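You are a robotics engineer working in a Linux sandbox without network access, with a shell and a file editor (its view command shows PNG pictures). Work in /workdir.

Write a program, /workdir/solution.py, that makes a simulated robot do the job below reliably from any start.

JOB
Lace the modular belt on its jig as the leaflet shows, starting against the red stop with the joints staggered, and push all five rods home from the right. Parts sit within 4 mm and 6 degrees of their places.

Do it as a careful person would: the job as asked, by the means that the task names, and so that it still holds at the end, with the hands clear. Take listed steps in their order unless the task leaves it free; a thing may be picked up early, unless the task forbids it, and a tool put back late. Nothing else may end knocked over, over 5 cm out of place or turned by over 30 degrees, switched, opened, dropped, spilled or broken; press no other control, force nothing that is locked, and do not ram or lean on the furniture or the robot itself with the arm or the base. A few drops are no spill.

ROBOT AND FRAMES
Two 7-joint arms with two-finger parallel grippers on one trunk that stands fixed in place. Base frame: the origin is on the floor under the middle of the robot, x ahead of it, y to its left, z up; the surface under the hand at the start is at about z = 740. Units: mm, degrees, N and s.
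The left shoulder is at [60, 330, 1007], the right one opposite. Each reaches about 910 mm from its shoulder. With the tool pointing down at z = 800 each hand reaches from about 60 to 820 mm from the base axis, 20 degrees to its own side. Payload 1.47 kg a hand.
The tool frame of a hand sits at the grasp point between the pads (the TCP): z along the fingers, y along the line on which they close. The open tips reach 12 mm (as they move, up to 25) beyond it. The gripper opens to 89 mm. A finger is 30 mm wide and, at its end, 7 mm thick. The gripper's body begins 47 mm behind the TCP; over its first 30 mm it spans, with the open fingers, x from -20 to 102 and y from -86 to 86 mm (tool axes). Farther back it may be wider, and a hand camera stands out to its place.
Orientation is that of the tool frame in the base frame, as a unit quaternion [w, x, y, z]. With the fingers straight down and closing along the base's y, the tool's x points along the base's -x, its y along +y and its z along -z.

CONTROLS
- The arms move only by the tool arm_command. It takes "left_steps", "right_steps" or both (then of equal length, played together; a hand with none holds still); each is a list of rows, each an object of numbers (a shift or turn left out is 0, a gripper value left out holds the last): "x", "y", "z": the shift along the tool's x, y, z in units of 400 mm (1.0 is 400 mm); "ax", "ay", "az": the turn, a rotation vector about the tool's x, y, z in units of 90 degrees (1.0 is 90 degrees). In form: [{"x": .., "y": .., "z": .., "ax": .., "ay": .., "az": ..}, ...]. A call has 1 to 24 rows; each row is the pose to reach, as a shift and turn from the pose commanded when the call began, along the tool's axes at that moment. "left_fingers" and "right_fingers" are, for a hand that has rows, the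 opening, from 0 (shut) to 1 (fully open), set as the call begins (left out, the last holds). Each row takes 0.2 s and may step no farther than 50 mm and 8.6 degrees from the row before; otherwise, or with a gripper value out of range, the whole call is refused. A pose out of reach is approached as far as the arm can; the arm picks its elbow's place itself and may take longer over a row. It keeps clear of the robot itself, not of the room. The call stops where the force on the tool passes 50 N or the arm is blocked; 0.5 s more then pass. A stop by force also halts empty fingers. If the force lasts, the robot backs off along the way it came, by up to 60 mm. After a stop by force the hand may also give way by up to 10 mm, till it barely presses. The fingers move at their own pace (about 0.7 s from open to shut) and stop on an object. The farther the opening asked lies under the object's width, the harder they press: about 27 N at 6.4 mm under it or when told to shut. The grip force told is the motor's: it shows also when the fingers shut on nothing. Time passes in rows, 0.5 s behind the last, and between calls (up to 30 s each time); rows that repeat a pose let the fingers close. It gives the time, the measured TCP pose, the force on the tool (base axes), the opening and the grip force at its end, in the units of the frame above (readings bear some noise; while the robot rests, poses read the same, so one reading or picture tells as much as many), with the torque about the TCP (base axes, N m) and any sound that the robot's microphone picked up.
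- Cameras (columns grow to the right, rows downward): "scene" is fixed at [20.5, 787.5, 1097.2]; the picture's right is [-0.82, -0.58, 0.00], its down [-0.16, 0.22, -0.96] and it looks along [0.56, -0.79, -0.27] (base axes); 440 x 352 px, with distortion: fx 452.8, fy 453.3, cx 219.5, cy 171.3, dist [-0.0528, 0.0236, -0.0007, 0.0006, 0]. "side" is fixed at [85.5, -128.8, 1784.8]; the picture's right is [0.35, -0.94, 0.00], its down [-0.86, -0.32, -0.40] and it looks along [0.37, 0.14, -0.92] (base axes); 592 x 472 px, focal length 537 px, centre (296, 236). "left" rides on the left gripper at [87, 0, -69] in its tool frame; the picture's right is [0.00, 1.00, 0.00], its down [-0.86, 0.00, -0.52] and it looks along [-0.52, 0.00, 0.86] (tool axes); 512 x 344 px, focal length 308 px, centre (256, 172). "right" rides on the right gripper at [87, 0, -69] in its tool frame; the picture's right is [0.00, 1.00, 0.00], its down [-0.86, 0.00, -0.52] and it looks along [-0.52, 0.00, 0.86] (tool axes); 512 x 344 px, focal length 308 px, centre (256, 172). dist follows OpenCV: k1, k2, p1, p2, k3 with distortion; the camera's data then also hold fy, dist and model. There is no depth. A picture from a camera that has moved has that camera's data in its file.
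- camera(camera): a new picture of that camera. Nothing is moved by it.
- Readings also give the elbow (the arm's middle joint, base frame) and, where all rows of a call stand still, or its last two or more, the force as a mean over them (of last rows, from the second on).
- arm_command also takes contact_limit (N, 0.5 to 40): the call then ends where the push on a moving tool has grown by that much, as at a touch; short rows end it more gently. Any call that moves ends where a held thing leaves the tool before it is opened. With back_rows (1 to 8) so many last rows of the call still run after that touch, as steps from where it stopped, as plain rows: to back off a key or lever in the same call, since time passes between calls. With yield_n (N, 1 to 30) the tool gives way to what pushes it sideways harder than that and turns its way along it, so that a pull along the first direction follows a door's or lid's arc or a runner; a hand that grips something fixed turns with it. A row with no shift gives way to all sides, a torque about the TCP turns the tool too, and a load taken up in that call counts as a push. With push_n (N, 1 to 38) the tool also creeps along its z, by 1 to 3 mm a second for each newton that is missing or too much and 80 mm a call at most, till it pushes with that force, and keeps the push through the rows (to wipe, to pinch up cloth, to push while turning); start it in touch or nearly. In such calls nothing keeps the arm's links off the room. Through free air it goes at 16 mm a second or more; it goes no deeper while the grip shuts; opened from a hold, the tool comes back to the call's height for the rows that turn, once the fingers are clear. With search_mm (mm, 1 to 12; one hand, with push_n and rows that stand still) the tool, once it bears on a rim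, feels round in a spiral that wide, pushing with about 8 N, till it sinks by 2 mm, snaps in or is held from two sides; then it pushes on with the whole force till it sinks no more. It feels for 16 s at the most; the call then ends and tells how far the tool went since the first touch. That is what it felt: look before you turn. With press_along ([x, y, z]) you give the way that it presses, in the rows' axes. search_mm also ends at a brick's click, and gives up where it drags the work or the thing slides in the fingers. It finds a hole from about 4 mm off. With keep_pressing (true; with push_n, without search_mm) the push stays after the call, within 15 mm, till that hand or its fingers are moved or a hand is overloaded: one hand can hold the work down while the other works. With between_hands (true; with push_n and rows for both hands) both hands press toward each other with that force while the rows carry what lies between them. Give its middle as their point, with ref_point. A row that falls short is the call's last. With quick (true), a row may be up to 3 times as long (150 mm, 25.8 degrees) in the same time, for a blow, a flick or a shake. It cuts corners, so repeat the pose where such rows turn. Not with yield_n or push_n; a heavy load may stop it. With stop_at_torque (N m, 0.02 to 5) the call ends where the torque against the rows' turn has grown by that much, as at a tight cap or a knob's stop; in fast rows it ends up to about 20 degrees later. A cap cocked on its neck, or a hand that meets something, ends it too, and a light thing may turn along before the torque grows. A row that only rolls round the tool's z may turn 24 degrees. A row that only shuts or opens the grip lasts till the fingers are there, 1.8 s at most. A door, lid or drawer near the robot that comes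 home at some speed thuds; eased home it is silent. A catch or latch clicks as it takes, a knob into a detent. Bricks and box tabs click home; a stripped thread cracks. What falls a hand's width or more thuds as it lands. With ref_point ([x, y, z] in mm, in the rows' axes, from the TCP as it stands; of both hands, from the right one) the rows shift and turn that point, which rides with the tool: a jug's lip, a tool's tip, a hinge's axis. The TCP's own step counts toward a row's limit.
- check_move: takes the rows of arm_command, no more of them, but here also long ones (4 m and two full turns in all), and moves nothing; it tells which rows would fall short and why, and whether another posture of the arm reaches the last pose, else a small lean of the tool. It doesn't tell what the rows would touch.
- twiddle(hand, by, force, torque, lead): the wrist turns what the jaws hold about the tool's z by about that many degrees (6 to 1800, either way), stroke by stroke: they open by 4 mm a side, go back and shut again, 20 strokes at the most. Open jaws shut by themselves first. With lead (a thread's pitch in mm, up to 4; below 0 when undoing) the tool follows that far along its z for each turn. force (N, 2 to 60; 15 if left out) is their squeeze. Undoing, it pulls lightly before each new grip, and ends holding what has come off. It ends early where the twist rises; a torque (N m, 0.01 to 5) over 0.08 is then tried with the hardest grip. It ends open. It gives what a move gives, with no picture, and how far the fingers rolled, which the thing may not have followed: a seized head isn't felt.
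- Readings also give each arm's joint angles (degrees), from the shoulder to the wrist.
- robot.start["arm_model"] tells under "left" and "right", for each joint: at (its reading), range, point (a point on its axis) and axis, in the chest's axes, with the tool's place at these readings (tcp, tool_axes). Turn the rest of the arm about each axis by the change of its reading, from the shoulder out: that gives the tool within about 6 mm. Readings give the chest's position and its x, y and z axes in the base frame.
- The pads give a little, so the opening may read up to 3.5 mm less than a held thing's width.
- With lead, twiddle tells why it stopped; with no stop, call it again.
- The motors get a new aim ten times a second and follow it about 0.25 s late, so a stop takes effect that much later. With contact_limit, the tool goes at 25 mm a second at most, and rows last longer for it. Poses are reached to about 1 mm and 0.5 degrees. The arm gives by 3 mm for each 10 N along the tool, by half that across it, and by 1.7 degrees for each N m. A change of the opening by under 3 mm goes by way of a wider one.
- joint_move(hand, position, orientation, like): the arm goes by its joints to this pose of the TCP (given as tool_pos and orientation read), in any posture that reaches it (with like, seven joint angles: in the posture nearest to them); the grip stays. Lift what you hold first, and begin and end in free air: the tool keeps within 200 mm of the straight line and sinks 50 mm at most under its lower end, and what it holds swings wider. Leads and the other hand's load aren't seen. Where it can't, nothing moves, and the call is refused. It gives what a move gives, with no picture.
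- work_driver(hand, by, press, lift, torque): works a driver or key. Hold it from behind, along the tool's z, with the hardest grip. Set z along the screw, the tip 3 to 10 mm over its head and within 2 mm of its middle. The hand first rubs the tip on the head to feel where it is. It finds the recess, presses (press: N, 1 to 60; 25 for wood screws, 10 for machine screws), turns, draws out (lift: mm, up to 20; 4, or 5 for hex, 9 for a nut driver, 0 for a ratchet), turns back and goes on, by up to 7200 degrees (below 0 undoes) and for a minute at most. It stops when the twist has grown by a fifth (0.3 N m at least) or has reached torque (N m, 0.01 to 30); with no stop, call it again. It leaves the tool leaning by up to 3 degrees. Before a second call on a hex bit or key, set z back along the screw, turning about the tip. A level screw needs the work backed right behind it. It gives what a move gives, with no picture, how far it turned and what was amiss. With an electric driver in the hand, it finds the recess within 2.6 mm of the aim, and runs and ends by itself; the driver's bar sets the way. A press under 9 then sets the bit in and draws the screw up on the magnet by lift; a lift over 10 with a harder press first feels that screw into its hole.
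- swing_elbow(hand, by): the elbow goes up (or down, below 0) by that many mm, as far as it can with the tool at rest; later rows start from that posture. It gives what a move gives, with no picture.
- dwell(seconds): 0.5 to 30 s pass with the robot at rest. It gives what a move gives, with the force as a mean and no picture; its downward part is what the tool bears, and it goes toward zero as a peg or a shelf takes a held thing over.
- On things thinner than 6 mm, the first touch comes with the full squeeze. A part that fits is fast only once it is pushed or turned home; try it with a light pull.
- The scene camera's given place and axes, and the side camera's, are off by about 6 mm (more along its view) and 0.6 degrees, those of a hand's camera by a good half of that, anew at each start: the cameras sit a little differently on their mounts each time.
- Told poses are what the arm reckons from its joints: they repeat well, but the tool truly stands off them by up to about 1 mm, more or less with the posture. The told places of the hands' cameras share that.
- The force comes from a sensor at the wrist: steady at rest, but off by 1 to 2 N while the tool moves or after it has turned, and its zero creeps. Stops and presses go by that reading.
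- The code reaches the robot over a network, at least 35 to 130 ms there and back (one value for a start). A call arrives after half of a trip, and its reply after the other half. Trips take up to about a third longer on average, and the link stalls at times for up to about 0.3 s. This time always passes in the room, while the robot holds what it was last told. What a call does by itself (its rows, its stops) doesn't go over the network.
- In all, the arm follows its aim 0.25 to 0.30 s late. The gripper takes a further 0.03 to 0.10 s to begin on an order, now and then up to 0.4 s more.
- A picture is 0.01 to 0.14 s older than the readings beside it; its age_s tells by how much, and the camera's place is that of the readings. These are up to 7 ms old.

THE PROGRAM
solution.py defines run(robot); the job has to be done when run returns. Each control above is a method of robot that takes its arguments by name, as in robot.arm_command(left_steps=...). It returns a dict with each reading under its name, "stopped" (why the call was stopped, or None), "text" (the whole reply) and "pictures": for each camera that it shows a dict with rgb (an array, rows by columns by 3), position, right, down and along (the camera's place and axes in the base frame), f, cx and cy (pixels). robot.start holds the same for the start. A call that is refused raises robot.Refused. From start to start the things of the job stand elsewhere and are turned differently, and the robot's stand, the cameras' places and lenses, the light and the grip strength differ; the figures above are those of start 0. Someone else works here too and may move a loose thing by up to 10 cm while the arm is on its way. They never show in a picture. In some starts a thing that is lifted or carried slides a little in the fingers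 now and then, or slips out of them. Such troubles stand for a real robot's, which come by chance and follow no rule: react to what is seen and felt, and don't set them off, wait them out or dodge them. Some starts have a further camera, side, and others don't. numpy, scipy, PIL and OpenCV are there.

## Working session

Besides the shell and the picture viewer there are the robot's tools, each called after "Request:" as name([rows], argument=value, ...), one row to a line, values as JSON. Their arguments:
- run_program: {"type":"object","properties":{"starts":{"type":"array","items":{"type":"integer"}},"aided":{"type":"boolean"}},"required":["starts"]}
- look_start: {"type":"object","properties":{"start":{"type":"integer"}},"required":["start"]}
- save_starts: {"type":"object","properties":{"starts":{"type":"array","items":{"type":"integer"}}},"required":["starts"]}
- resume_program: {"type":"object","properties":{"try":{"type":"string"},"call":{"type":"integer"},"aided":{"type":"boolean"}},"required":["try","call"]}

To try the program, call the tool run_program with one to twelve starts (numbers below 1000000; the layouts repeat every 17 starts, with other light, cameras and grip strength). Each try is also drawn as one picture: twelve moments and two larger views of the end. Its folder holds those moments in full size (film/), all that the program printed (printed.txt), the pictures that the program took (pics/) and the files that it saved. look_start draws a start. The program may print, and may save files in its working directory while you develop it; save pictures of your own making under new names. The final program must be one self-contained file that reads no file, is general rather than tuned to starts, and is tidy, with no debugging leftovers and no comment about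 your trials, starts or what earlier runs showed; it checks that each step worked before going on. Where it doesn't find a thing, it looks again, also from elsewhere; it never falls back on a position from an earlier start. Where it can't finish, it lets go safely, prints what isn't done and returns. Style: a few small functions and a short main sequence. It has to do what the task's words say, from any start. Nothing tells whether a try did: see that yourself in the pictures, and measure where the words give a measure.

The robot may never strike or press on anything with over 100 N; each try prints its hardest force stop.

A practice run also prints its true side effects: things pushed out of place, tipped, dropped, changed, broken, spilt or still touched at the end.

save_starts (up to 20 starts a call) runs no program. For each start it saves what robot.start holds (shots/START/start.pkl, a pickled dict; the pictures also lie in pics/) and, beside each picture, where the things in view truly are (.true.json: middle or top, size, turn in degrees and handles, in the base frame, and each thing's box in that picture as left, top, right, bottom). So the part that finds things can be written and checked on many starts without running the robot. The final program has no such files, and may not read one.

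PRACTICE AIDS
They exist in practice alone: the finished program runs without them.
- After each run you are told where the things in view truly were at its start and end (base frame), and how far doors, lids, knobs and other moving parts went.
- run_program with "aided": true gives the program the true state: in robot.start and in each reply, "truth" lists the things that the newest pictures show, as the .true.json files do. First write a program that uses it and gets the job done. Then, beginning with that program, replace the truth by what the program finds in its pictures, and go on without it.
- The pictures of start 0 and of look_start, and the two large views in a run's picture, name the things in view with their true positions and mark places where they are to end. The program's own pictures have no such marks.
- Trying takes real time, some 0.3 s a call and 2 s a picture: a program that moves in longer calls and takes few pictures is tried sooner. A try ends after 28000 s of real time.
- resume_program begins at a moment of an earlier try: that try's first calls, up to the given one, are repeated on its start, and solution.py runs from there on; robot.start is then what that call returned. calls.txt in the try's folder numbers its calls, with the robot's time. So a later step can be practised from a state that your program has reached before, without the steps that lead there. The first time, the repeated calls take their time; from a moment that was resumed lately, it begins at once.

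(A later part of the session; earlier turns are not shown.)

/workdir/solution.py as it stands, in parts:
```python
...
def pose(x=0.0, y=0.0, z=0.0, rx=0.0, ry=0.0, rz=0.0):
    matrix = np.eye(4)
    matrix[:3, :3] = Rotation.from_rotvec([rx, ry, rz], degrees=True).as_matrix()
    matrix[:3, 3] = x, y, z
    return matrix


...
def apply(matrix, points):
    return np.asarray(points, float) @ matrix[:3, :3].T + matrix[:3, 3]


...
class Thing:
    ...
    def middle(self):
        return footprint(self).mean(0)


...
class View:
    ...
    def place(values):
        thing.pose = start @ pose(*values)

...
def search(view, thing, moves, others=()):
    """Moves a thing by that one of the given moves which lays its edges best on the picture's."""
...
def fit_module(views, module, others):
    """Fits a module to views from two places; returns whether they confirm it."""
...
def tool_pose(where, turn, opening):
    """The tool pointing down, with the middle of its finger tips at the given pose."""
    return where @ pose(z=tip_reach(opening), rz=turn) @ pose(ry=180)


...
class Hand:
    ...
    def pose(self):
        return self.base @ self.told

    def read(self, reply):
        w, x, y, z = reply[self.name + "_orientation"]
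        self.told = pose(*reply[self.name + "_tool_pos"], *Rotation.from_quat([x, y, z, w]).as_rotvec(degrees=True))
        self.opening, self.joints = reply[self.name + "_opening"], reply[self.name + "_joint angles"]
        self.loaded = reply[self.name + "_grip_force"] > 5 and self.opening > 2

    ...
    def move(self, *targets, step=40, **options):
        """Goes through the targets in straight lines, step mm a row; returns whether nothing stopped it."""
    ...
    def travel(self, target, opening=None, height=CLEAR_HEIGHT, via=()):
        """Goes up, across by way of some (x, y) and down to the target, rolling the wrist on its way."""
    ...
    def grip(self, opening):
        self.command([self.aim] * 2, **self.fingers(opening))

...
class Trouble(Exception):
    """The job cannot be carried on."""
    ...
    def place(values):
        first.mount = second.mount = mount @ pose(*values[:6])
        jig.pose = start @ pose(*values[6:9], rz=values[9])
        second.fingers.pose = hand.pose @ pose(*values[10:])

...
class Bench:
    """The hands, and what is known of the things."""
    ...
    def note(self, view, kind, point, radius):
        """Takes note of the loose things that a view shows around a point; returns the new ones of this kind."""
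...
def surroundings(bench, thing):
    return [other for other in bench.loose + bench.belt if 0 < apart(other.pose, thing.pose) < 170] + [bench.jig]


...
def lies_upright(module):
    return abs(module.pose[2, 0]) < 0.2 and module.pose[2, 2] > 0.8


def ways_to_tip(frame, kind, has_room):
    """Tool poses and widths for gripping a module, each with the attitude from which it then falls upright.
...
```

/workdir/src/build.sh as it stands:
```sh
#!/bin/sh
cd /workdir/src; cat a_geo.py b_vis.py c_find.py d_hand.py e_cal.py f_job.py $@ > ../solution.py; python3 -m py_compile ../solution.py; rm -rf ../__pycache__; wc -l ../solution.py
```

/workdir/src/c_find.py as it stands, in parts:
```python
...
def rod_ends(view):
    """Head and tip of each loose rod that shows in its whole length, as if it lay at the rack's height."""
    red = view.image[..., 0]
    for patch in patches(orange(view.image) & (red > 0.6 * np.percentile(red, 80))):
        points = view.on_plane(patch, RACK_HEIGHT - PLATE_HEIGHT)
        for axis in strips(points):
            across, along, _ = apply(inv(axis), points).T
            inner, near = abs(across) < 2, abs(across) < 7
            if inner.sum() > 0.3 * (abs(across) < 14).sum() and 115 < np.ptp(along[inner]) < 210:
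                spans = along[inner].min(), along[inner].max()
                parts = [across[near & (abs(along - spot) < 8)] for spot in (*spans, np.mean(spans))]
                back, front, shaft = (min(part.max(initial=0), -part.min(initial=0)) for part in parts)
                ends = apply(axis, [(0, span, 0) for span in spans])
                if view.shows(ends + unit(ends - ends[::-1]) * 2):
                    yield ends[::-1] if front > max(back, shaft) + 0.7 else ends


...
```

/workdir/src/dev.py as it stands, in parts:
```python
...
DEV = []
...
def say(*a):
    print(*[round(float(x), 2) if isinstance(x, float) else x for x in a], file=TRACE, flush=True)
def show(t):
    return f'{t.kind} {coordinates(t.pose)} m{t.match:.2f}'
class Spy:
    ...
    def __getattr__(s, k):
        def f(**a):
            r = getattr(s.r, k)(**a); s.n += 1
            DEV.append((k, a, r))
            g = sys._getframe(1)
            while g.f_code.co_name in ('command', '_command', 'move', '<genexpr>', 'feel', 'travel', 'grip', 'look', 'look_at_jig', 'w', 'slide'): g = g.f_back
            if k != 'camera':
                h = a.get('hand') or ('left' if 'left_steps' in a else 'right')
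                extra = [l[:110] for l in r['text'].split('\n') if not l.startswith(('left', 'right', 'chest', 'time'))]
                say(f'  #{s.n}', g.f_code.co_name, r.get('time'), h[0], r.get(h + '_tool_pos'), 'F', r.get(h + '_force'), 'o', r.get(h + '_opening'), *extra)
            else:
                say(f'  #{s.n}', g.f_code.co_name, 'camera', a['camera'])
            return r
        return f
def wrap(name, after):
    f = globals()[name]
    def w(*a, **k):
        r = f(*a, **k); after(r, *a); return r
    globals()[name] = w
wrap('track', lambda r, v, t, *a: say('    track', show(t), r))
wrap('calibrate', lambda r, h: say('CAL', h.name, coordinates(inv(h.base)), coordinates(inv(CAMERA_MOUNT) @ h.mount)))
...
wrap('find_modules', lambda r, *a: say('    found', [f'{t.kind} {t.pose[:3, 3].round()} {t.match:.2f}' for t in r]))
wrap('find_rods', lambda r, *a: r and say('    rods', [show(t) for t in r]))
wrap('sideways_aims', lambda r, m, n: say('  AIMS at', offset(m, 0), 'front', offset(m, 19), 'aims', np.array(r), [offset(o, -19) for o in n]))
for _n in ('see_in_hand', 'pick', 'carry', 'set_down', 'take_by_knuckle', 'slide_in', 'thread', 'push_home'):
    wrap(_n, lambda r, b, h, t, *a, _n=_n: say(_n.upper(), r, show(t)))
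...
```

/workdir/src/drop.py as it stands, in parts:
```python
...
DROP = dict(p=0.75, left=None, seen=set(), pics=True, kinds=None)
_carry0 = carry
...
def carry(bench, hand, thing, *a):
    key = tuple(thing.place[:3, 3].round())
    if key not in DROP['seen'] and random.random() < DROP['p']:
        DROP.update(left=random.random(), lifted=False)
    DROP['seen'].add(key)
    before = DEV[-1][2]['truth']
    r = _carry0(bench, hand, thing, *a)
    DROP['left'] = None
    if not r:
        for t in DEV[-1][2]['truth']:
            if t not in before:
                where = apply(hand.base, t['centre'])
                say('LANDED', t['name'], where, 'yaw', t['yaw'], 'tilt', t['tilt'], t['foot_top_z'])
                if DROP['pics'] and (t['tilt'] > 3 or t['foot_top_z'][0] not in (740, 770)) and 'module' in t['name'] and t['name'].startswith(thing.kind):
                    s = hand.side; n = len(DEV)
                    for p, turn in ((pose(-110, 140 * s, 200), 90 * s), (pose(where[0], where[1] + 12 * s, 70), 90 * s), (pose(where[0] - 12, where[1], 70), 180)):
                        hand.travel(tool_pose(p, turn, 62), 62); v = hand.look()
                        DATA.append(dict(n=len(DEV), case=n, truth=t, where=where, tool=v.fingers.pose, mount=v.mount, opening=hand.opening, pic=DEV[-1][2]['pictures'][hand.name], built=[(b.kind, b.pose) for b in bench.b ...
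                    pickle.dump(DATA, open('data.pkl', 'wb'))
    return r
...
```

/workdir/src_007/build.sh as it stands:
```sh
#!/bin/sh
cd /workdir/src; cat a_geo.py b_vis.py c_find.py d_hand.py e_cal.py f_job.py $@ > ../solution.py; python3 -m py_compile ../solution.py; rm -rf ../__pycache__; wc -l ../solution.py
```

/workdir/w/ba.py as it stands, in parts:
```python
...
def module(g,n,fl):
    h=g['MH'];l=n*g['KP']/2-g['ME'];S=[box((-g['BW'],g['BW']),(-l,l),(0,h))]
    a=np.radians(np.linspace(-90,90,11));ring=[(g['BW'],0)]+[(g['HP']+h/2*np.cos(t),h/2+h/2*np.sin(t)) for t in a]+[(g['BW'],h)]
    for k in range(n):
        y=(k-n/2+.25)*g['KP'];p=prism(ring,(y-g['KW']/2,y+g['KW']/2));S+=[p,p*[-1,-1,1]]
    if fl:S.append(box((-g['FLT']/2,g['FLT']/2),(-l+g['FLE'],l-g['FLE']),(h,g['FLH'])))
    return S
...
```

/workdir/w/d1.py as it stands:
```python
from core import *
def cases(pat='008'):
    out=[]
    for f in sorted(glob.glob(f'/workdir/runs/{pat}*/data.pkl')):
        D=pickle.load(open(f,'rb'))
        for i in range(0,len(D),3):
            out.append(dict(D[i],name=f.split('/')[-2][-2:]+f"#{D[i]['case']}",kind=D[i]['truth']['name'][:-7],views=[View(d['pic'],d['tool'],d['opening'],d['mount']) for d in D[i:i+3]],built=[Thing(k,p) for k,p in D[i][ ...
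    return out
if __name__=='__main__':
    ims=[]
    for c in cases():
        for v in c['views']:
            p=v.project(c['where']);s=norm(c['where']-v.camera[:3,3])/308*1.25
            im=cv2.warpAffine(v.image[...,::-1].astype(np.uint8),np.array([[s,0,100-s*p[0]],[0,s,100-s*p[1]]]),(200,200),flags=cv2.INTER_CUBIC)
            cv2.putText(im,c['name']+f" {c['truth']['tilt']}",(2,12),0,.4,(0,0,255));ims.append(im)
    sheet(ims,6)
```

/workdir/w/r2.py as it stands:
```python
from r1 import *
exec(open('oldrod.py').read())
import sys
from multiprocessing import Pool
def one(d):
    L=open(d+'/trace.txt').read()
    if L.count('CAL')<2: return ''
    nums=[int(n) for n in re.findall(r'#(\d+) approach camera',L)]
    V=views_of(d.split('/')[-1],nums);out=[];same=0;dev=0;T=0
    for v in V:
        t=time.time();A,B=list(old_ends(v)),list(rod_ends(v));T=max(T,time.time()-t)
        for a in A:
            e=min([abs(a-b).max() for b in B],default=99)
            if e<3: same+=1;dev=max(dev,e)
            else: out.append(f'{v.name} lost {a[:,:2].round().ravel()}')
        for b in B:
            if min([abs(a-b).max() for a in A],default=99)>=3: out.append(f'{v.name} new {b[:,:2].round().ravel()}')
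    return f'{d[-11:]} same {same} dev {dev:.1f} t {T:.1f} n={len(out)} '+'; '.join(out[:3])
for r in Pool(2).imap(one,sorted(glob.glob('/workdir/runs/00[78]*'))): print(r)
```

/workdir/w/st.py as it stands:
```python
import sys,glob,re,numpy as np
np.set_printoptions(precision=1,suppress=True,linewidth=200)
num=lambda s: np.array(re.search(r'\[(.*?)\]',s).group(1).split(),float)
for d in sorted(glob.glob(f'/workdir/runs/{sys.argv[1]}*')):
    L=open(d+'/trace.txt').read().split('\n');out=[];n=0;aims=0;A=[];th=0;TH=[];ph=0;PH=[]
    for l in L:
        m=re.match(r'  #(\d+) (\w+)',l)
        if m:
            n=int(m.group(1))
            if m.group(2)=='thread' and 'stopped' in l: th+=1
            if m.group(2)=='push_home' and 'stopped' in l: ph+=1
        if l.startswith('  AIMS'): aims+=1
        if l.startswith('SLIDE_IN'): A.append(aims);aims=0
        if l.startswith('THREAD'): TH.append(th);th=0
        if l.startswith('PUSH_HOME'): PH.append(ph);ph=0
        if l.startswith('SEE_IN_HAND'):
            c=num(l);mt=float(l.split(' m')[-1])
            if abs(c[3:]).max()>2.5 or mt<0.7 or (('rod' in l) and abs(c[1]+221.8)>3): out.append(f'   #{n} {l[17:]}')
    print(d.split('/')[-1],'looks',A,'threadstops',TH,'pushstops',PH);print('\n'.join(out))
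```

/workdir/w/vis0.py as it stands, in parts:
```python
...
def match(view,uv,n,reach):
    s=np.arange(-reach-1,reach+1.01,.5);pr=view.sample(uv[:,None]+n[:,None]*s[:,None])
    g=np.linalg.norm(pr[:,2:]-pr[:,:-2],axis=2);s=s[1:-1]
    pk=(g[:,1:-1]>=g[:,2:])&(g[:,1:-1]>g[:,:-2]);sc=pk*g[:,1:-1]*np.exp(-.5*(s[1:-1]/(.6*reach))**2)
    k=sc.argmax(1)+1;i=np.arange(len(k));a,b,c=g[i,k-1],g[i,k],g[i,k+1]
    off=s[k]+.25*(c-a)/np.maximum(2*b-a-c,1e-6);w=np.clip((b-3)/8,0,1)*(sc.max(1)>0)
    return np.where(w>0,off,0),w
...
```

```bash
cd /workdir/w && sed -i 's/e=min(\[abs(a-b).max() for b in B\],default=99)/e=min([min(abs(a-b).max(),abs(a[::-1]-b).max()) for b in B],default=99)/; s/if e<3:/if e<4:/; s/if min(\[abs(a-b).max() for a in A\],default=99)>=3:/if b[0,1]>b[1,1] or abs(b[0,1]+378)>6 and min([min(abs(a-b).max(),abs(a[::-1]-b).max()) for a in A],default=99)>=4:/' r2.py && python3 r2.py | grep -v "n=0"
cd ../src && cat > tumble.py <<'E'


# development only: drops each module once, tilted
import random
_set_down0 = set_down
SEEN = set()
def set_down(bench, hand, module):
    key = tuple(module.place[:3, 3].round())
    if key in SEEN: return _set_down0(bench, hand, module)
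    SEEN.add(key); s = hand.side
    before = DEV[-1][2]['truth']
    spot = random.choice([(-190, 0), (random.uniform(-160, -60), 150 * s), tuple(module.middle[:2] * [0, 1] + [max(module.middle[0], -180), 0])])
    if s < 0 and spot[1] < -170: spot = (-120, -150)
    hold = inv(hand.pose) @ module.pose
    over = tool_pose(pose(*spot, 95), 90 * s, 52)
    hand.travel(over, height=120)
    roll = random.choice([0, 60, 90, -90])
    tilted = tool_pose(pose(*spot, 75 if roll else 60, rx=-s * random.uniform(65, 85)), 90 * s + roll, 52)
    hand.move(tilted)
    hand.grip(70); hand.move(over)
    for t in DEV[-1][2]['truth']:
        if t not in before and t['name'].startswith(module.kind):
            say('LANDED', t['name'], apply(hand.base, t['centre']).round(), 'yaw', t['yaw'], 'tilt', t['tilt'])
    module.pose = hand.pose @ hold
    seek_fallen(bench, hand, module, [np.array(spot)] * 2)
    return False
def lace(bench):
    if len(bench.belt) >= 6: raise Trouble('enough')
E
python3 - <<'E'
s=open('dev.py').read()
s=s.replace("'thread', 'push_home')","'thread', 'push_home', 'tip_onto_plate', 'seek_fallen')").replace("wrap('find_rods'","wrap('find_tumbled', lambda r, *a: say('    tumbled', [show(t) for t in r]))\nwrap('fit_module', lambda r, v, t, o: say('    fit_module', r, show(t)))\nwrap('find_rods'").replace("'w', 'slide')","'w', 'slide', 'hover', 'descend')")
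open('dev.py','w').write(s)
s=open('drop.py').read()
s=s.replace("    r = _carry0(bench, hand, thing, *a)\n    DROP['left'] = None\n","    DROP['before'] = before\n    r = _carry0(bench, hand, thing, *a)\n    DROP['left'] = None\n")
s=s[:s.index('    if not r:')]+'''    return r
_seek0 = seek_fallen
def seek_fallen(bench, hand, thing, way):
    _seek0(bench, hand, thing, way)
    for t in DEV[-1][2]['truth']:
        if t not in DROP['before'] and t['name'].startswith(thing.kind.replace('rod', 'hinge')):
            say('LANDED', t['name'], apply(hand.base, t['centre']).round(), 'yaw', t['yaw'], 'tilt', t['tilt'])
'''
open('drop.py','w').write(s)
E
cat > ../w/seq.py <<'E'
import sys,glob,re,numpy as np
from scipy.spatial.transform import Rotation as R
num=lambda s: np.array(re.search(r'\[(.*?)\]',s).group(1).split(),float)
for d in sorted(glob.glob(f'/workdir/runs/{sys.argv[1]}*')):
    out=[];n=0;looks=0;cur=[]
    for l in open(d+'/trace.txt').read().split('\n'):
        m=re.match(r'  #(\d+) (\w+)',l);w=l.split()
        if m:
            n=int(m.group(1))
            if m.group(2) in('seek_fallen','approach') and 'camera' in l: looks+=1
            if 'passed its limit' in l or 'blocked' in l: cur.append(f'!HIT#{n}')
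            if 'reach' in l or 'short' in l: cur.append(f'!reach#{n}')
            if 'left the tool' in l: cur.append('!slip')
        elif not w: pass
        elif w[0]=='LANDED': cur.append(f"L{num(l).astype(int).tolist()}t{w[-1]}".replace(' ',''))
        elif w[0] in('APPROACH','SEEK_FALLEN'):
            c=num(l);t=np.degrees(np.arccos(R.from_rotvec(c[3:],degrees=True).as_matrix()[2,2]))
            if not cur: cur.append(w[2][0]+w[3][0].strip('[')+':')
            cur.append(f"{'A' if w[0][0]=='A' else 'seek'}{looks}#{n}"+(f't{t:.0f}' if t>2 and w[0][0]=='A' else ''));looks=0
        elif w[0]=='TIP_ONTO_PLATE': cur.append('TIP')
        elif w[0] in('PICK','CARRY','TAKE_BY_KNUCKLE','SLIDE_IN','THREAD','PUSH_HOME'):
            if w[1]=='False': cur.append('no'+w[0][:5].lower())
            elif w[0] in('SLIDE_IN','PUSH_HOME'):
                if len(cur)>2: out.append(' '.join(cur)+' ok')
                cur=[]
    print('==',d.split('/')[-1],open(d+'/printed.txt').read()[-200:].strip());print(*['  '+o for o in out+[' '.join(cur)] if o],sep='\n')
E
./build.sh dev.py tumble.py; python3 -m pyflakes ../solution.py 2>&1 | head
cd ../w; cat > d3.py <<'E'
from d1 import *
import types
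for c in cases():
    b=Bench.__new__(Bench);b.jig=c['built'][0];b.belt=[t for t in c['built'][1:] if t.kind!='rod'];b.rods=[];b.loose=[]
    N=b.note(c['views'][1],c['kind'],c['where']+[20,20,0],130)
    if not N: print(c['name'],'none');continue
    m=N[0];a=m.match;ok=fit_module(c['views'][1:],m,surroundings(b,m))
    W=[w for f in (m.pose,m.pose@pose(rz=180)) for w in ways_to_tip(f,m.kind,False)]
    print(c['name'],len(N),(m.middle-c['where']).round(),c['truth']['tilt'],round(np.degrees(np.arccos(m.pose[2,2]))),f'{a:.2f} {m.match:.2f}',lies_upright(m),len(W),W[0][0][:3,2])
E
python3 d3.py
```

```text
/007_start7 same 16 dev 2.9 t 0.3 n=1 t7#195 lost [-131. -381. -133. -226.]
008_start21 same 34 dev 1.6 t 0.3 n=1 21#326 new [-171. -230. -171. -380.]
008_start24 same 22 dev 3.8 t 0.1 n=2 24#421 lost [ -78. -337.  -63. -162.]; 24#421 new [ -77. -337.  -67. -162.]
008_start29 same 31 dev 1.3 t 0.1 n=1 29#131 new [ -13. -229.  -13. -379.]
008_start33 same 28 dev 2.2 t 0.1 n=3 33#220 lost [ -48. -282.  -41. -162.]; 33#220 new [ -47. -282.  -45. -161.]; 33#537 new [ -93. -227.  -95. -346.]
1279 ../solution.py
python3.13: No module named pyflakes
17#212 1 [ 0.  1. -1.] 6 6 0.97 0.95 True 4 [-0.01 -0.11 -0.99]
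19#106 1 [-0. -0. -2.] 0 0 0.94 0.89 True 4 [ 0.  0. -1.]
19#126 1 [14. 66. -9.] 26 0 0.89 0.87 True 4 [ 0. -0. -1.]
20#30 1 [ 0.  1. -1.] 0 0 0.97 0.89 True 8 [ 0.  0. -1.]
20#360 1 [ 1. -0. -1.] 7 7 0.96 0.90 True 8 [ 0.01  0.12 -0.99]
21#252 1 [-0. -1. -1.] 6 7 0.92 0.92 True 4 [-0.01 -0.12 -0.99]
22#64 1 [-0. -0. -1.] 159 159 0.87 0.92 False 4 [ 0.35  0.01 -0.94]
22#250 1 [-0. -0. -1.] 180 180 0.93 0.93 False 4 [-0.   -0.01 -1.  ]
26#29 1 [ 0.  0. -1.] 7 8 0.94 0.87 True 8 [-0.03  0.13 -0.99]
27#26 1 [ 0.  0. -0.] 7 7 0.97 0.95 True 8 [-0.01  0.13 -0.99]
29#29 1 [ 1.  1. -0.] 8 8 0.97 0.91 True 8 [ 0.02  0.14 -0.99]
32#186 1 [-1.  0. -1.] 29 29 0.96 0.97 True 8 [ 0.09 -0.47 -0.88]
32#297 1 [-1. -0. -1.] 180 180 1.00 0.97 False 4 [-0.   -0.01 -1.  ]
32#410 1 [ 0. -0. -0.] 9 8 0.95 0.90 True 8 [ 0.    0.15 -0.99]
33#498 1 [-0.  0. -1.] 11 11 0.96 0.93 True 8 [ 0.02  0.19 -0.98]
```

```bash
cd /workdir/src && sed -i 's/max(back, shaft) + 0.7/max(back, shaft) + 0.9/' c_find.py && ./build.sh dev.py tumble.py
```

```text
1279 ../solution.py
```

Request:
run_program(starts=[34,35,36,37,38,39], aided=true)

```text
start 34: the program ran to its end; ended at 601 s after 276 calls; force stops 0; side effects: none; picture: runs/009_start34/film.png
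truly, at the start (base frame, mm): long belt module middle [655.0, 327.0, 747.0], turned -52.0 degrees; short belt module middle [416.0, -411.0, 747.0], turned -97.0 degrees; short flight module middle [378.0, 293.0, 760.0], turned -79.0 degrees; long flight module middle [694.0, 129.0, 760.0], turned -75.0 degrees; long belt module middle [580.0, 159.0, 747.0], turned -118.0 degrees; short belt module middle [497.0, -157.0, 747.0], turned -92.0 degrees; short belt module middle [370.0, -209.0, 747.0], turned -80.0 degrees; long belt module middle [465.0, 286.0, 747.0], turned -84.0 degrees; long flight module middle [545.0, 312.0, 760.0], turned -84.0 degrees; short flight module middle [365.0, 200.0, 760.0], turned -82.0 degrees; short belt module middle [382.0, 128.0, 747.0], turned -95.0 degrees; long belt module middle [477.0, 156.0, 747.0], turned -104.0 degrees; hinge rod middle [466.0, -321.0, 757.0], turned 180.0 degrees; hinge rod middle [506.0, -321.0, 757.0], turned 180.0 degrees; hinge rod middle [546.0, -321.0, 757.0], turned 180.0 degrees; hinge rod middle [586.0, -321.0, 757.0], turned 180.0 degrees
truly, at the end (base frame, mm): long belt module middle [610.0, 5.0, 777.0], turned -90.0 degrees; short belt module middle [416.0, -411.0, 747.0], turned -97.0 degrees; short flight module middle [375.0, 293.0, 760.0], turned -79.0 degrees; long flight module middle [573.0, -43.0, 790.0], turned 90.0 degrees; long belt module middle [529.0, 135.0, 755.0], turned 16.0 degrees; short belt module middle [535.0, -67.0, 777.0], turned 90.0 degrees; short belt module middle [370.0, -209.0, 747.0], turned -80.0 degrees; long belt module middle [535.0, 5.0, 777.0], turned 90.0 degrees; long flight module middle [545.0, 312.0, 760.0], turned -84.0 degrees; short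 flight module middle [573.0, 29.0, 790.0], turned 90.0 degrees; short belt module middle [610.0, -67.0, 777.0], turned 90.0 degrees; long belt module middle [475.0, 157.0, 747.0], turned -105.0 degrees; hinge rod middle [466.0, -321.0, 757.0], turned 180.0 degrees; hinge rod middle [506.0, -321.0, 757.0], turned 180.0 degrees; hinge rod middle [546.0, -321.0, 757.0], turned 180.0 degrees; hinge rod middle [586.0, -321.0, 757.0], turned 180.0 degrees
Not done: enough; 6 of 12 modules are laid, 0 of 5 rods are home.

start 35: the program ran to its end; ended at 652 s after 285 calls; force stops 0; side effects: none; picture: runs/009_start35/film.png
truly, at the start (base frame, mm): long belt module middle [671.0, 294.0, 747.0], turned -90.0 degrees; short belt module middle [396.0, -406.0, 747.0], turned -89.0 degrees; short flight module middle [347.0, 335.0, 760.0], turned -91.0 degrees; long flight module middle [662.0, 154.0, 760.0], turned -117.0 degrees; long belt module middle [560.0, 102.0, 747.0], turned -80.0 degrees; short belt module middle [465.0, -154.0, 747.0], turned -83.0 degrees; short belt module middle [357.0, -176.0, 747.0], turned -87.0 degrees; long belt module middle [459.0, 326.0, 747.0], turned -92.0 degrees; long flight module middle [546.0, 277.0, 760.0], turned -77.0 degrees; short flight module middle [441.0, 228.0, 760.0], turned -92.0 degrees; short belt module middle [357.0, 113.0, 747.0], turned -118.0 degrees; long belt module middle [459.0, 107.0, 747.0], turned -85.0 degrees; hinge rod middle [466.0, -321.0, 757.0], turned 180.0 degrees; hinge rod middle [506.0, -321.0, 757.0], turned 180.0 degrees; hinge rod middle [546.0, -321.0, 757.0], turned 180.0 degrees; hinge rod middle [586.0, -321.0, 757.0], turned 180.0 degrees
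truly, at the end (base frame, mm): long belt module middle [671.0, 294.0, 747.0], turned -90.0 degrees; short belt module middle [396.0, -406.0, 747.0], turned -89.0 degrees; short flight module middle [573.0, 29.0, 790.0], turned -90.0 degrees; long flight module middle [573.0, -43.0, 790.0], turned 90.0 degrees; long belt module middle [610.0, 5.0, 777.0], turned -90.0 degrees; short belt module middle [442.0, -207.0, 747.0], turned 119.0 degrees; short belt module middle [535.0, -67.0, 777.0], turned -91.0 degrees; long belt module middle [459.0, 326.0, 747.0], turned -92.0 degrees; long flight module middle [546.0, 277.0, 760.0], turned -77.0 degrees; short flight module middle [373.0, 170.0, 764.0], turned 157.0 degrees; short belt module middle [610.0, -67.0, 777.0], turned -90.0 degrees; long belt module middle [535.0, 5.0, 777.0], turned -90.0 degrees; hinge rod middle [466.0, -321.0, 757.0], turned 180.0 degrees; hinge rod middle [506.0, -321.0, 757.0], turned 180.0 degrees; hinge rod middle [546.0, -321.0, 757.0], turned 180.0 degrees; hinge rod middle [586.0, -321.0, 757.0], turned 180.0 degrees
Not done: enough; 6 of 12 modules are laid, 0 of 5 rods are home.

start 36: the program ran to its end; ended at 579 s after 279 calls; force stops 0; side effects: none; picture: runs/009_start36/film.png
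truly, at the start (base frame, mm): long belt module middle [644.0, 322.0, 747.0], turned -100.0 degrees; short belt module middle [401.0, -397.0, 747.0], turned -69.0 degrees; short flight module middle [375.0, 319.0, 760.0], turned -91.0 degrees; long flight module middle [658.0, 171.0, 760.0], turned -81.0 degrees; long belt module middle [556.0, 139.0, 747.0], turned -96.0 degrees; short belt module middle [352.0, -292.0, 747.0], turned -96.0 degrees; short belt module middle [489.0, -167.0, 747.0], turned -65.0 degrees; long belt module middle [460.0, 273.0, 747.0], turned -96.0 degrees; long flight module middle [563.0, 336.0, 760.0], turned -93.0 degrees; short flight module middle [363.0, 244.0, 760.0], turned -89.0 degrees; short belt module middle [378.0, 131.0, 747.0], turned -95.0 degrees; long belt module middle [462.0, 109.0, 747.0], turned -88.0 degrees; hinge rod middle [466.0, -321.0, 757.0], turned 180.0 degrees; hinge rod middle [506.0, -321.0, 757.0], turned 180.0 degrees; hinge rod middle [546.0, -321.0, 757.0], turned 180.0 degrees; hinge rod middle [586.0, -321.0, 757.0], turned 180.0 degrees
truly, at the end (base frame, mm): long belt module middle [644.0, 322.0, 747.0], turned -100.0 degrees; short belt module middle [401.0, -397.0, 747.0], turned -69.0 degrees; short flight module middle [375.0, 319.0, 760.0], turned -91.0 degrees; long flight module middle [573.0, -43.0, 790.0], turned 90.0 degrees; long belt module middle [610.0, 5.0, 777.0], turned -90.0 degrees; short belt module middle [352.0, -292.0, 747.0], turned -96.0 degrees; short belt module middle [535.0, -68.0, 777.0], turned 91.0 degrees; long belt module middle [460.0, 273.0, 747.0], turned -96.0 degrees; long flight module middle [563.0, 336.0, 760.0], turned -93.0 degrees;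 short flight module middle [573.0, 29.0, 790.0], turned -90.0 degrees; short belt module middle [610.0, -67.0, 777.0], turned 90.0 degrees; long belt module middle [535.0, 4.0, 777.0], turned -90.0 degrees; hinge rod middle [466.0, -321.0, 757.0], turned 180.0 degrees; hinge rod middle [506.0, -321.0, 757.0], turned 180.0 degrees; hinge rod middle [546.0, -321.0, 757.0], turned 180.0 degrees; hinge rod middle [586.0, -321.0, 757.0], turned 180.0 degrees
Not done: enough; 6 of 12 modules are laid, 0 of 5 rods are home.

start 37: the program ran to its end; ended at 372 s after 210 calls; force stops 0; side effects: none; picture: runs/009_start37/film.png
truly, at the start (base frame, mm): long belt module middle [638.0, 256.0, 747.0], turned -67.0 degrees; short belt module middle [385.0, -353.0, 747.0], turned -95.0 degrees; short flight module middle [369.0, 316.0, 760.0], turned -69.0 degrees; long flight module middle [668.0, 134.0, 760.0], turned -88.0 degrees; long belt module middle [540.0, 117.0, 747.0], turned -88.0 degrees; short belt module middle [469.0, -172.0, 747.0], turned -85.0 degrees; short belt module middle [392.0, -191.0, 747.0], turned -79.0 degrees; long belt module middle [466.0, 320.0, 747.0], turned -93.0 degrees; long flight module middle [543.0, 275.0, 760.0], turned -98.0 degrees; short flight module middle [369.0, 243.0, 760.0], turned -87.0 degrees; short belt module middle [368.0, 119.0, 747.0], turned -68.0 degrees; long belt module middle [458.0, 185.0, 747.0], turned -84.0 degrees; hinge rod middle [466.0, -321.0, 757.0], turned 180.0 degrees; hinge rod middle [506.0, -321.0, 757.0], turned 180.0 degrees; hinge rod middle [546.0, -321.0, 757.0], turned 180.0 degrees; hinge rod middle [586.0, -321.0, 757.0], turned 180.0 degrees
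truly, at the end (base frame, mm): long belt module middle [638.0, 256.0, 747.0], turned -67.0 degrees; short belt module middle [385.0, -353.0, 747.0], turned -95.0 degrees; short flight module middle [369.0, 316.0, 760.0], turned -69.0 degrees; long flight module middle [668.0, 134.0, 760.0], turned -88.0 degrees; long belt module middle [610.0, 5.0, 777.0], turned -90.0 degrees; short belt module middle [469.0, -172.0, 747.0], turned -85.0 degrees; short belt module middle [392.0, -191.0, 747.0], turned -79.0 degrees; long belt module middle [466.0, 320.0, 747.0], turned -93.0 degrees; long flight module middle [543.0, 275.0, 760.0], turned -98.0 degrees; short flight module middle [369.0, 243.0, 760.0], turned -87.0 degrees; short belt module middle [592.0, -67.0, 777.0], turned 90.0 degrees; long belt module middle [458.0, 186.0, 747.0], turned -84.0 degrees; hinge rod middle [466.0, -321.0, 757.0], turned 180.0 degrees; hinge rod middle [506.0, -321.0, 757.0], turned 180.0 degrees; hinge rod middle [546.0, -321.0, 757.0], turned 180.0 degrees; hinge rod middle [586.0, -321.0, 757.0], turned 180.0 degrees
Not done: the short belt does not go into its place; 1 of 12 modules are laid, 0 of 5 rods are home.

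start 38: the program ran to its end; ended at 623 s after 275 calls; force stops 0; side effects: none; picture: runs/009_start38/film.png
truly, at the start (base frame, mm): long belt module middle [654.0, 319.0, 747.0], turned -63.0 degrees; short belt module middle [388.0, -341.0, 747.0], turned -68.0 degrees; short flight module middle [359.0, 336.0, 760.0], turned -119.0 degrees; long flight module middle [638.0, 161.0, 760.0], turned -113.0 degrees; long belt module middle [550.0, 167.0, 747.0], turned -86.0 degrees; short belt module middle [364.0, -260.0, 747.0], turned -86.0 degrees; short belt module middle [470.0, -132.0, 747.0], turned -116.0 degrees; long belt module middle [463.0, 321.0, 747.0], turned -95.0 degrees; long flight module middle [549.0, 319.0, 760.0], turned -107.0 degrees; short flight module middle [356.0, 212.0, 760.0], turned -86.0 degrees; short belt module middle [356.0, 143.0, 747.0], turned -91.0 degrees; long belt module middle [459.0, 181.0, 747.0], turned -100.0 degrees; hinge rod middle [466.0, -321.0, 757.0], turned 180.0 degrees; hinge rod middle [506.0, -321.0, 757.0], turned 180.0 degrees; hinge rod middle [546.0, -321.0, 757.0], turned 180.0 degrees; hinge rod middle [586.0, -321.0, 757.0], turned 180.0 degrees
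truly, at the end (base frame, mm): long belt module middle [654.0, 319.0, 747.0], turned -63.0 degrees; short belt module middle [388.0, -341.0, 747.0], turned -68.0 degrees; short flight module middle [359.0, 336.0, 760.0], turned -119.0 degrees; long flight module middle [573.0, -44.0, 790.0], turned 90.0 degrees; long belt module middle [610.0, 4.0, 777.0], turned -90.0 degrees; short belt module middle [364.0, -260.0, 747.0], turned -86.0 degrees; short belt module middle [533.0, -68.0, 777.0], turned 90.0 degrees; long belt module middle [463.0, 321.0, 747.0], turned -95.0 degrees; long flight module middle [549.0, 319.0, 760.0], turned -107.0 degrees; short flight module middle [572.0, 27.0, 790.0], turned -90.0 degrees; short belt module middle [610.0, -67.0, 777.0], turned 90.0 degrees; long belt module middle [535.0, 4.0, 777.0], turned -90.0 degrees; hinge rod middle [466.0, -321.0, 757.0], turned 180.0 degrees; hinge rod middle [506.0, -321.0, 757.0], turned 180.0 degrees; hinge rod middle [546.0, -321.0, 757.0], turned 180.0 degrees; hinge rod middle [586.0, -321.0, 757.0], turned 180.0 degrees
Not done: enough; 6 of 12 modules are laid, 0 of 5 rods are home.

start 39: the program ran to its end; ended at 645 s after 285 calls; force stops 0; side effects: none; picture: runs/009_start39/film.png
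truly, at the start (base frame, mm): long belt module middle [725.0, 277.0, 747.0], turned -88.0 degrees; short belt module middle [363.0, -352.0, 747.0], turned -90.0 degrees; short flight module middle [351.0, 325.0, 760.0], turned -103.0 degrees; long flight module middle [692.0, 77.0, 760.0], turned -90.0 degrees; long belt module middle [576.0, 157.0, 747.0], turned -67.0 degrees; short belt module middle [380.0, -261.0, 747.0], turned -95.0 degrees; short belt module middle [436.0, -148.0, 747.0], turned -79.0 degrees; long belt module middle [455.0, 289.0, 747.0], turned -88.0 degrees; long flight module middle [552.0, 297.0, 760.0], turned -77.0 degrees; short flight module middle [352.0, 226.0, 760.0], turned -99.0 degrees; short belt module middle [356.0, 125.0, 747.0], turned -92.0 degrees; long belt module middle [455.0, 134.0, 747.0], turned -99.0 degrees; hinge rod middle [466.0, -321.0, 757.0], turned 180.0 degrees; hinge rod middle [506.0, -321.0, 757.0], turned 180.0 degrees; hinge rod middle [546.0, -321.0, 757.0], turned 180.0 degrees; hinge rod middle [586.0, -321.0, 757.0], turned 180.0 degrees
truly, at the end (base frame, mm): long belt module middle [725.0, 277.0, 747.0], turned -88.0 degrees; short belt module middle [363.0, -352.0, 747.0], turned -90.0 degrees; short flight module middle [351.0, 325.0, 760.0], turned -103.0 degrees; long flight module middle [692.0, 77.0, 760.0], turned -90.0 degrees; long belt module middle [610.0, 5.0, 777.0], turned -90.0 degrees; short belt module middle [380.0, -261.0, 747.0], turned -95.0 degrees; short belt module middle [534.0, -67.0, 777.0], turned 87.0 degrees; long belt module middle [455.0, 289.0, 747.0], turned -88.0 degrees; long flight module middle [573.0, -44.0, 790.0], turned -90.0 degrees; short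 flight module middle [573.0, 28.0, 790.0], turned -90.0 degrees; short belt module middle [610.0, -67.0, 777.0], turned -90.0 degrees; long belt module middle [535.0, 5.0, 777.0], turned -90.0 degrees; hinge rod middle [466.0, -321.0, 757.0], turned 180.0 degrees; hinge rod middle [506.0, -321.0, 757.0], turned 180.0 degrees; hinge rod middle [546.0, -321.0, 757.0], turned 180.0 degrees; hinge rod middle [585.0, -323.0, 757.0], turned -180.0 degrees
Not done: enough; 6 of 12 modules are laid, 0 of 5 rods are home.
```

```bash
cd /workdir/w && python3 seq.py 009; python3 st.py 009 | grep looks; grep -n -E "AIMS|TAKE_BY|SLIDE_IN|APPROACH|LANDED|fit_module|SEE_IN" ../runs/009_start37/trace.txt | sed -n '1,26p' | cut -c1-150
```

```text
== 009_start34 Not done: enough; 6 of 12 modules are laid, 0 of 5 rods are home.
  lb: A2#15 L[-113,150,-14]t10 L[-163,176,-22]t0 seek3#30 A1#32 ok
  sb: A1#57 L[-145,141,4]t10 seek1#68 A1#70t9 ok
  sf: A1#95 L[-209,217,-9]t0 seek1#106 A1#108 ok
  lf: A1#131 L[-116,143,13]t10 seek1#142 A1#144t10 ok
  lb: A1#169 L[-180,-5,8]t180 seek1#180 A1#182t180 TIP A1#195t180 TIP A1#210 ok
  sb: A3#239 L[-193,19,8]t0 seek1#250 A1#254 ok
== 009_start35 Not done: enough; 6 of 12 modules are laid, 0 of 5 rods are home.
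  lb: A2#15 L[-191,-5,8]t0 seek1#26 A1#28 ok
  sb: A1#51 L[-207,-46,11]t6 seek1#62 A1#64t5 ok
  sf: A1#89 L[-224,181,-1]t24 seek1#100 A5#112 ok
  lf: A1#135 L[-198,-23,21]t0 seek1#146 A1#148 nopick A1#152 TIP A1#158 ok
  lb: A1#185 L[-187,9,8]t0 seek1#196 A1#198 ok
  sb: A1#222 L[-224,15,8]t180 seek1#233 A1#237t179 !slip seek7#260 nocarry TIP A1#263 ok
== 009_start36 Not done: enough; 6 of 12 modules are laid, 0 of 5 rods are home.
  lb: A2#15 L[-163,-29,8]t0 seek1#26 A1#28 ok
  sb: A1#51 L[-184,130,-8]t0 seek1#62 A1#64 ok
  sf: A1#87 !slip L[-64,154,-9]t0 seek1#98 A1#100 ok
  lf: A1#123 L[13,187,-10]t0 seek1#134 A1#136 TIP A1#151 ok
  lb: A1#174 L[-185,-9,8]t0 seek1#185 A1#187 ok
  sb: A1#211 L[-221,27,7]t180 seek1#222 A1#225t180 TIP A1#238t180 TIP A2#255 ok
== 009_start37 Not done: the short belt does not go into its place; 1 of 12 modules are laid, 0 of 5 rods are home.
  lb: A2#15 L[-119,130,-1]t26 seek1#26 A1#28t26 ok
  sb: A1#51 L[-214,180,-14]t156 seek1#62 A1#64t156 !slip seek1#74 nocarry TIP A1#76t154 TIP A1#89t179 TIP A1#104 noslide noslide noslide
== 009_start38 Not done: enough; 6 of 12 modules are laid, 0 of 5 rods are home.
  lb: A2#15 L[-203,-23,10]t0 seek1#26 A1#28 ok
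  sb: A1#51 L[-181,205,-7]t180 seek1#62 A1#64t179 TIP A1#77t179 !slip seek1#88 nocarry TIP A1#90t8 ok
  sf: A1#115 L[-126,179,-7]t0 seek1#126 A1#128 ok
  lf: A1#151 L[5,206,-8]t0 seek1#162 A1#164 ok
  lb: A1#187 L[-27,24,9]t0 L[-84,134,-21]t0 seek1#198 A1#200 ok
  sb: A1#225 !slip L[-158,-116,-21]t0 seek1#236 A1#238 TIP A1#253 ok
== 009_start39 Not done: enough; 6 of 12 modules are laid, 0 of 5 rods are home.
  lb: A2#15 L[-111,118,2]t30 seek1#26 A1#28t30 ok
  sb: A1#51 L[-202,14,8]t0 seek1#62 A1#64 ok
  sf: A2#91 L[-104,131,-9]t0 seek1#102 A1#104 ok
  lf: A1#127 L[-187,-31,23]t3 seek1#138 A1#140t3 ok
  lb: A1#163 L[-76,121,-22]t0 seek1#174 A1#176 nopick A1#180 TIP A1#195 ok
  sb: A1#219 L[-14,-212,-22]t180 seek1#230 A1#232t179 TIP A1#247t180 TIP A1#262 ok
009_start34 looks [3, 3, 2, 3, 2, 2] threadstops [] pushstops []
009_start35 looks [2, 3, 2, 4, 2, 2] threadstops [] pushstops []
009_start36 looks [2, 2, 2, 2, 2, 3] threadstops [] pushstops []
009_start37 looks [2, 12, 12, 12] threadstops [] pushstops []
009_start38 looks [2, 3, 2, 2, 2, 2] threadstops [] pushstops []
009_start39 looks [2, 3, 2, 2, 2, 2] threadstops [] pushstops []
20:APPROACH left long belt [-97.68 137.09 -30.04   0.     0.     2.27] m0.99
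24:    fit_module True long belt [-97.43 137.05 -29.96   0.     0.     2.28] m0.97
32:LANDED long belt module [-119.  130.   -1.] yaw -90.0 tilt 26
42:APPROACH left long belt [-119.03  128.41   -9.87    0.37   39.86  175.48] m0.94
46:    fit_module True long belt [-119.06  127.61   -8.67    0.61   40.18  175.41] m0.93
55:SEE_IN_HAND None long belt [-78.13  21.43  17.72   0.17  -0.36   0.07] m0.80
66:TAKE_BY_KNUCKLE True long belt [-78.4   21.03   0.13   0.     0.    -0.1 ] m0.86
71:  AIMS at [-19.94  -0.1 ] front [-19.94  -0.11] aims [0. 0.] []
76:  AIMS at [-1.02 -0.18] front [-1.02 -0.2 ] aims [0. 0.] []
77:SLIDE_IN True long belt [-27.32  24.63   0.14   0.14  -0.01  -0.05] m0.79
83:APPROACH left short belt [-269.84  138.69  -30.18    0.      0.     22.25] m0.99
87:    fit_module True short belt [-270.    138.58  -29.72    0.      0.     22.25] m0.96
95:LANDED short belt module [-214.  180.  -14.] yaw -82.0 tilt 156
105:APPROACH left short belt [-215.66  181.22   -9.34  -10.57  155.87    2.17] m0.95
108:    fit_module True short belt [-215.63  181.27   -9.55  -10.83  156.09    2.06] m0.92
126:APPROACH left short belt [-212.7   187.9    -7.82  -33.67  150.73   -3.96] m0.92
129:    fit_module True short belt [-212.65  187.85   -7.38  -33.51  150.45   -3.93] m0.89
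146:APPROACH left short belt [-120.06  -35.79   13.02  128.84 -124.78   -0.62] m0.97
149:    fit_module True short belt [-119.73  -35.66   13.63  129.19 -125.05   -0.07] m0.94
167:APPROACH left short belt [-117.79  -20.54   -0.19    0.      0.     87.1 ] m0.97
171:    fit_module True short belt [-118.13  -20.63    0.3     0.      0.     87.19] m0.97
180:SEE_IN_HAND None short belt [-78.03 -44.07  16.79  -0.18  -0.03  -0.06] m0.88
191:TAKE_BY_KNUCKLE True short belt [-78.44 -46.1   -0.02   0.     0.     0.1 ] m0.86
197:  AIMS at [-24.73  -0.3 ] front [-24.73  -0.32] aims [-0.03 -0.03] [array([-0.08, -0.03])]
203:  AIMS at [-23.1    0.92] front [-23.1    0.97] aims [-0.28 -0.28] [array([-0.46, -0.41])]
209:  AIMS at [-22.84   1.87] front [-22.84   2.09] aims [-0.12 -0.12] [array([-0.14, -0.17])]/workdir/w/seq.py:17: RuntimeWarning: invalid value encountered in arccos
  c=num(l);t=np.degrees(np.arccos(R.from_rotvec(c[3:],degrees=True).as_matrix()[2,2]))
```

```bash
cd /workdir/w && sed -n '181,210p' ../runs/009_start37/trace.txt | sed 's/stops so far.*N stopped/ stopped/' | cut -c1-190; echo; grep -h -B3 "left the tool" ../runs/009_start3[578]/trace.txt | cut -c1-170; grep -h -B4 "PICK False" ../runs/009*/trace.txt | cut -c1-200; cat pm.py
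```

```text
  #113 set_down 277.5 l [559.7, -65.6, 793.6] F [0.0, -0.1, 0.6] o 51.6 stopped in row 6 (left hand): the force on the tool changed by as much as was asked; the commanded pose now li
  #114 set_down 278.8 l [559.7, -65.6, 793.6] F [0.0, -0.2, 0.0] o 59.9
  #115 set_down 280.0 l [559.4, -66.4, 844.3] F [-0.2, 0.3, -0.1] o 59.9
SET_DOWN True short belt [-78.3 -45.5   0.    0.    0.    0. ] m0.88
  #116 take_by_knuckle 283.4 l [530.7, -71.2, 815.9] F [-0.2, 0.3, 0.1] o 17.3
  #117 take_by_knuckle camera left
    track jig [-0.19  0.12 -0.46  0.    0.    0.  ] m0.77 True
    track short belt [-78.44 -46.1   -0.02   0.     0.     0.1 ] m0.86 True
  #118 take 285.4 l [530.6, -71.9, 799.6] F [-0.1, -0.1, 0.2] o 17.3
  #119 take 286.6 l [530.7, -71.8, 799.7] F [0.2, 0.0, 0.4] o 10.8
TAKE_BY_KNUCKLE True short belt [-78.44 -46.1   -0.02   0.     0.     0.1 ] m0.86
  #120 slide_in 289.2 l [557.7, -72.9, 800.5] F [0.0, 0.0, -0.7] o 10.8
  #121 slide_in camera left
    track jig [-0.31 -0.02 -0.04  0.    0.    0.  ] m0.76 True
    track long belt [-26.37  24.79   0.66   0.19  -0.03   0.01] m0.97 True
    track short belt [-51.03 -47.5    1.34  -0.    -0.01  -0.08] m0.80 True
  AIMS at [-24.73  -0.3 ] front [-24.73  -0.32] aims [-0.03 -0.03] [array([-0.08, -0.03])]
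  #122 slide_in 291.5 l [559.4, -71.7, 800.0] F [-0.5, 0.2, 0.0] o 11.1 stopped in row 7 (left hand): the force on the tool changed by as much as was asked; the commanded pose now li
  #123 slide_in camera left
    track jig [-0.01  0.06  0.09  0.    0.    0.  ] m0.65 True
    track long belt [-26.75  24.55   0.71   0.22  -0.09   0.41] m0.94 True
    track short belt [-49.44 -46.28   0.75   0.     0.33   0.16] m0.82 True
  AIMS at [-23.1    0.92] front [-23.1    0.97] aims [-0.28 -0.28] [array([-0.46, -0.41])]
  #124 slide_in 293.4 l [559.7, -70.9, 799.9] F [-0.8, 0.0, 0.1] o 11.1 stopped in row 6 (left hand): the force on the tool changed by as much as was asked; the commanded pose now li
  #125 slide_in camera left
    track jig [-0.07  0.13 -0.05  0.    0.    0.  ] m0.64 True
    track long belt [-26.43  24.71   0.96   0.24  -0.13   0.16] m0.93 True
    track short belt [-49.19 -45.33   0.67   0.02   0.45   0.67] m0.86 True
  AIMS at [-22.84   1.87] front [-22.84   2.09] aims [-0.12 -0.12] [array([-0.14, -0.17])]
  #126 slide_in 295.4 l [559.8, -72.0, 800.0] F [-0.7, 0.3, -0.2] o 11.1 stopped in row 6 (left hand): the force on the tool changed by as much as was asked; the commanded pose now li

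  #242 take 520.6 l [427.3, -35.2, 799.6] F [0.1, -0.2, 0.5] o 17.1
  #243 take 521.9 l [427.3, -35.2, 799.7] F [0.0, -0.1, 0.7] o 11.1
  #244 carry 523.8 l [427.7, -34.7, 889.3] F [0.3, 0.1, 0.4] o 11.1
  #245 carry 527.9 l [423.9, -29.1, 889.5] F [0.1, -0.5, 0.5] o 0.0 stopped in row 18 (left hand): the held thing left the tool; the commanded pose is now the measured on
--
  #68 tip_onto_plate 156.0 l [452.6, 160.2, 809.0] F [-0.3, 0.6, 0.6] o 17.6
  #69 take 158.4 l [453.0, 160.7, 784.3] F [0.4, -0.3, -0.4] o 17.6
  #70 take 159.7 l [453.1, 159.7, 784.4] F [0.4, -0.3, -0.3] o 11.1
  #71 carry 161.8 l [453.2, 159.4, 882.3] F [0.3, -0.3, -0.4] o 0.0 stopped in row 7 (left hand): the held thing left the tool; the commanded pose is now the measured one
--
  #82 take 193.1 l [499.7, -20.9, 796.8] F [0.0, 0.3, -0.1] o 17.3
  #83 take 194.3 l [499.8, -20.8, 796.9] F [-0.3, 0.1, 0.0] o 11.2
  #84 carry 196.3 l [499.8, -21.1, 888.4] F [-0.2, 0.4, -0.3] o 11.2
  #85 carry 201.2 l [526.6, -25.8, 887.5] F [0.6, 0.7, -0.3] o 0.0 stopped in row 22 (left hand): the held thing left the tool; the commanded pose is now the measured one
--
  #229 take 520.9 r [467.3, -137.9, 764.1] F [0.1, -0.1, -0.1] o 61.9
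  #230 take 522.2 r [467.3, -137.9, 764.1] F [0.1, 0.0, -0.4] o 52.1
PICK True short belt [-166.91 -112.81  -29.11    0.      0.    -26.12] m0.98
  #231 set_down 524.2 r [493.3, -147.6, 887.7] F [0.8, 0.2, 0.0] o 0.0 stopped in row 7 (right hand): the held thing left the tool; the commanded pose is now the measured
    found ['long flight [-199.  -23.    0.] 0.95', 'short belt [-27. -47.   0.] 0.94']
APPROACH left long flight [-198.74  -23.48    0.09    0.      0.    -74.76] m0.95
  #149 pick 327.1 l [438.3, -39.0, 867.9] F [0.5, 0.1, -0.5] o 62.1
  #150 pick 330.0 l [438.2, -39.3, 822.2] F [-0.2, 0.0, -0.1] o 62.1
PICK False long flight [-198.74  -23.48    0.09    0.      0.    -74.76] m0.95
--
    found ['long belt [-77. 121. -30.] 0.98']
APPROACH left long belt [-76.6  121.32 -29.93   0.     0.   -89.83] m0.98
  #177 pick 373.9 l [560.8, 101.2, 876.3] F [0.2, 0.7, -0.3] o 61.9
  #178 pick 378.1 l [560.9, 100.5, 801.6] F [0.3, 0.5, 1.3] o 61.9 stopped in row 18 (left hand): the force on the tool changed by as much as was asked; the commanded pose now l
PICK False long belt [-76.6  121.32 -29.93   0.     0.   -89.83] m0.98
# usage: pm.py rundir cols scale callnumbers...   (pictures from log.pkl)
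import sys,cv2,glob,pickle,numpy as np
d=glob.glob(f'/workdir/runs/{sys.argv[1]}')[0];cols=int(sys.argv[2]);sc=float(sys.argv[3]);ims=[]
st,L=pickle.load(open(d+'/log.pkl','rb'))
for n in sys.argv[4:]:
    k,a,r=L[int(n)-1];im=np.asarray(r['pictures'][a['camera']]['rgb'])[...,::-1]
    im=cv2.resize(im,(int(512*sc),int(344*sc)),interpolation=cv2.INTER_CUBIC)
    cv2.putText(im,n,(5,18),0,0.6,(0,0,255),1);ims.append(im)
while len(ims)%cols: ims.append(ims[0]*0)
cv2.imwrite('/workdir/w/m.png',np.vstack([np.hstack(ims[i:i+cols]) for i in range(0,len(ims),cols)]))
```

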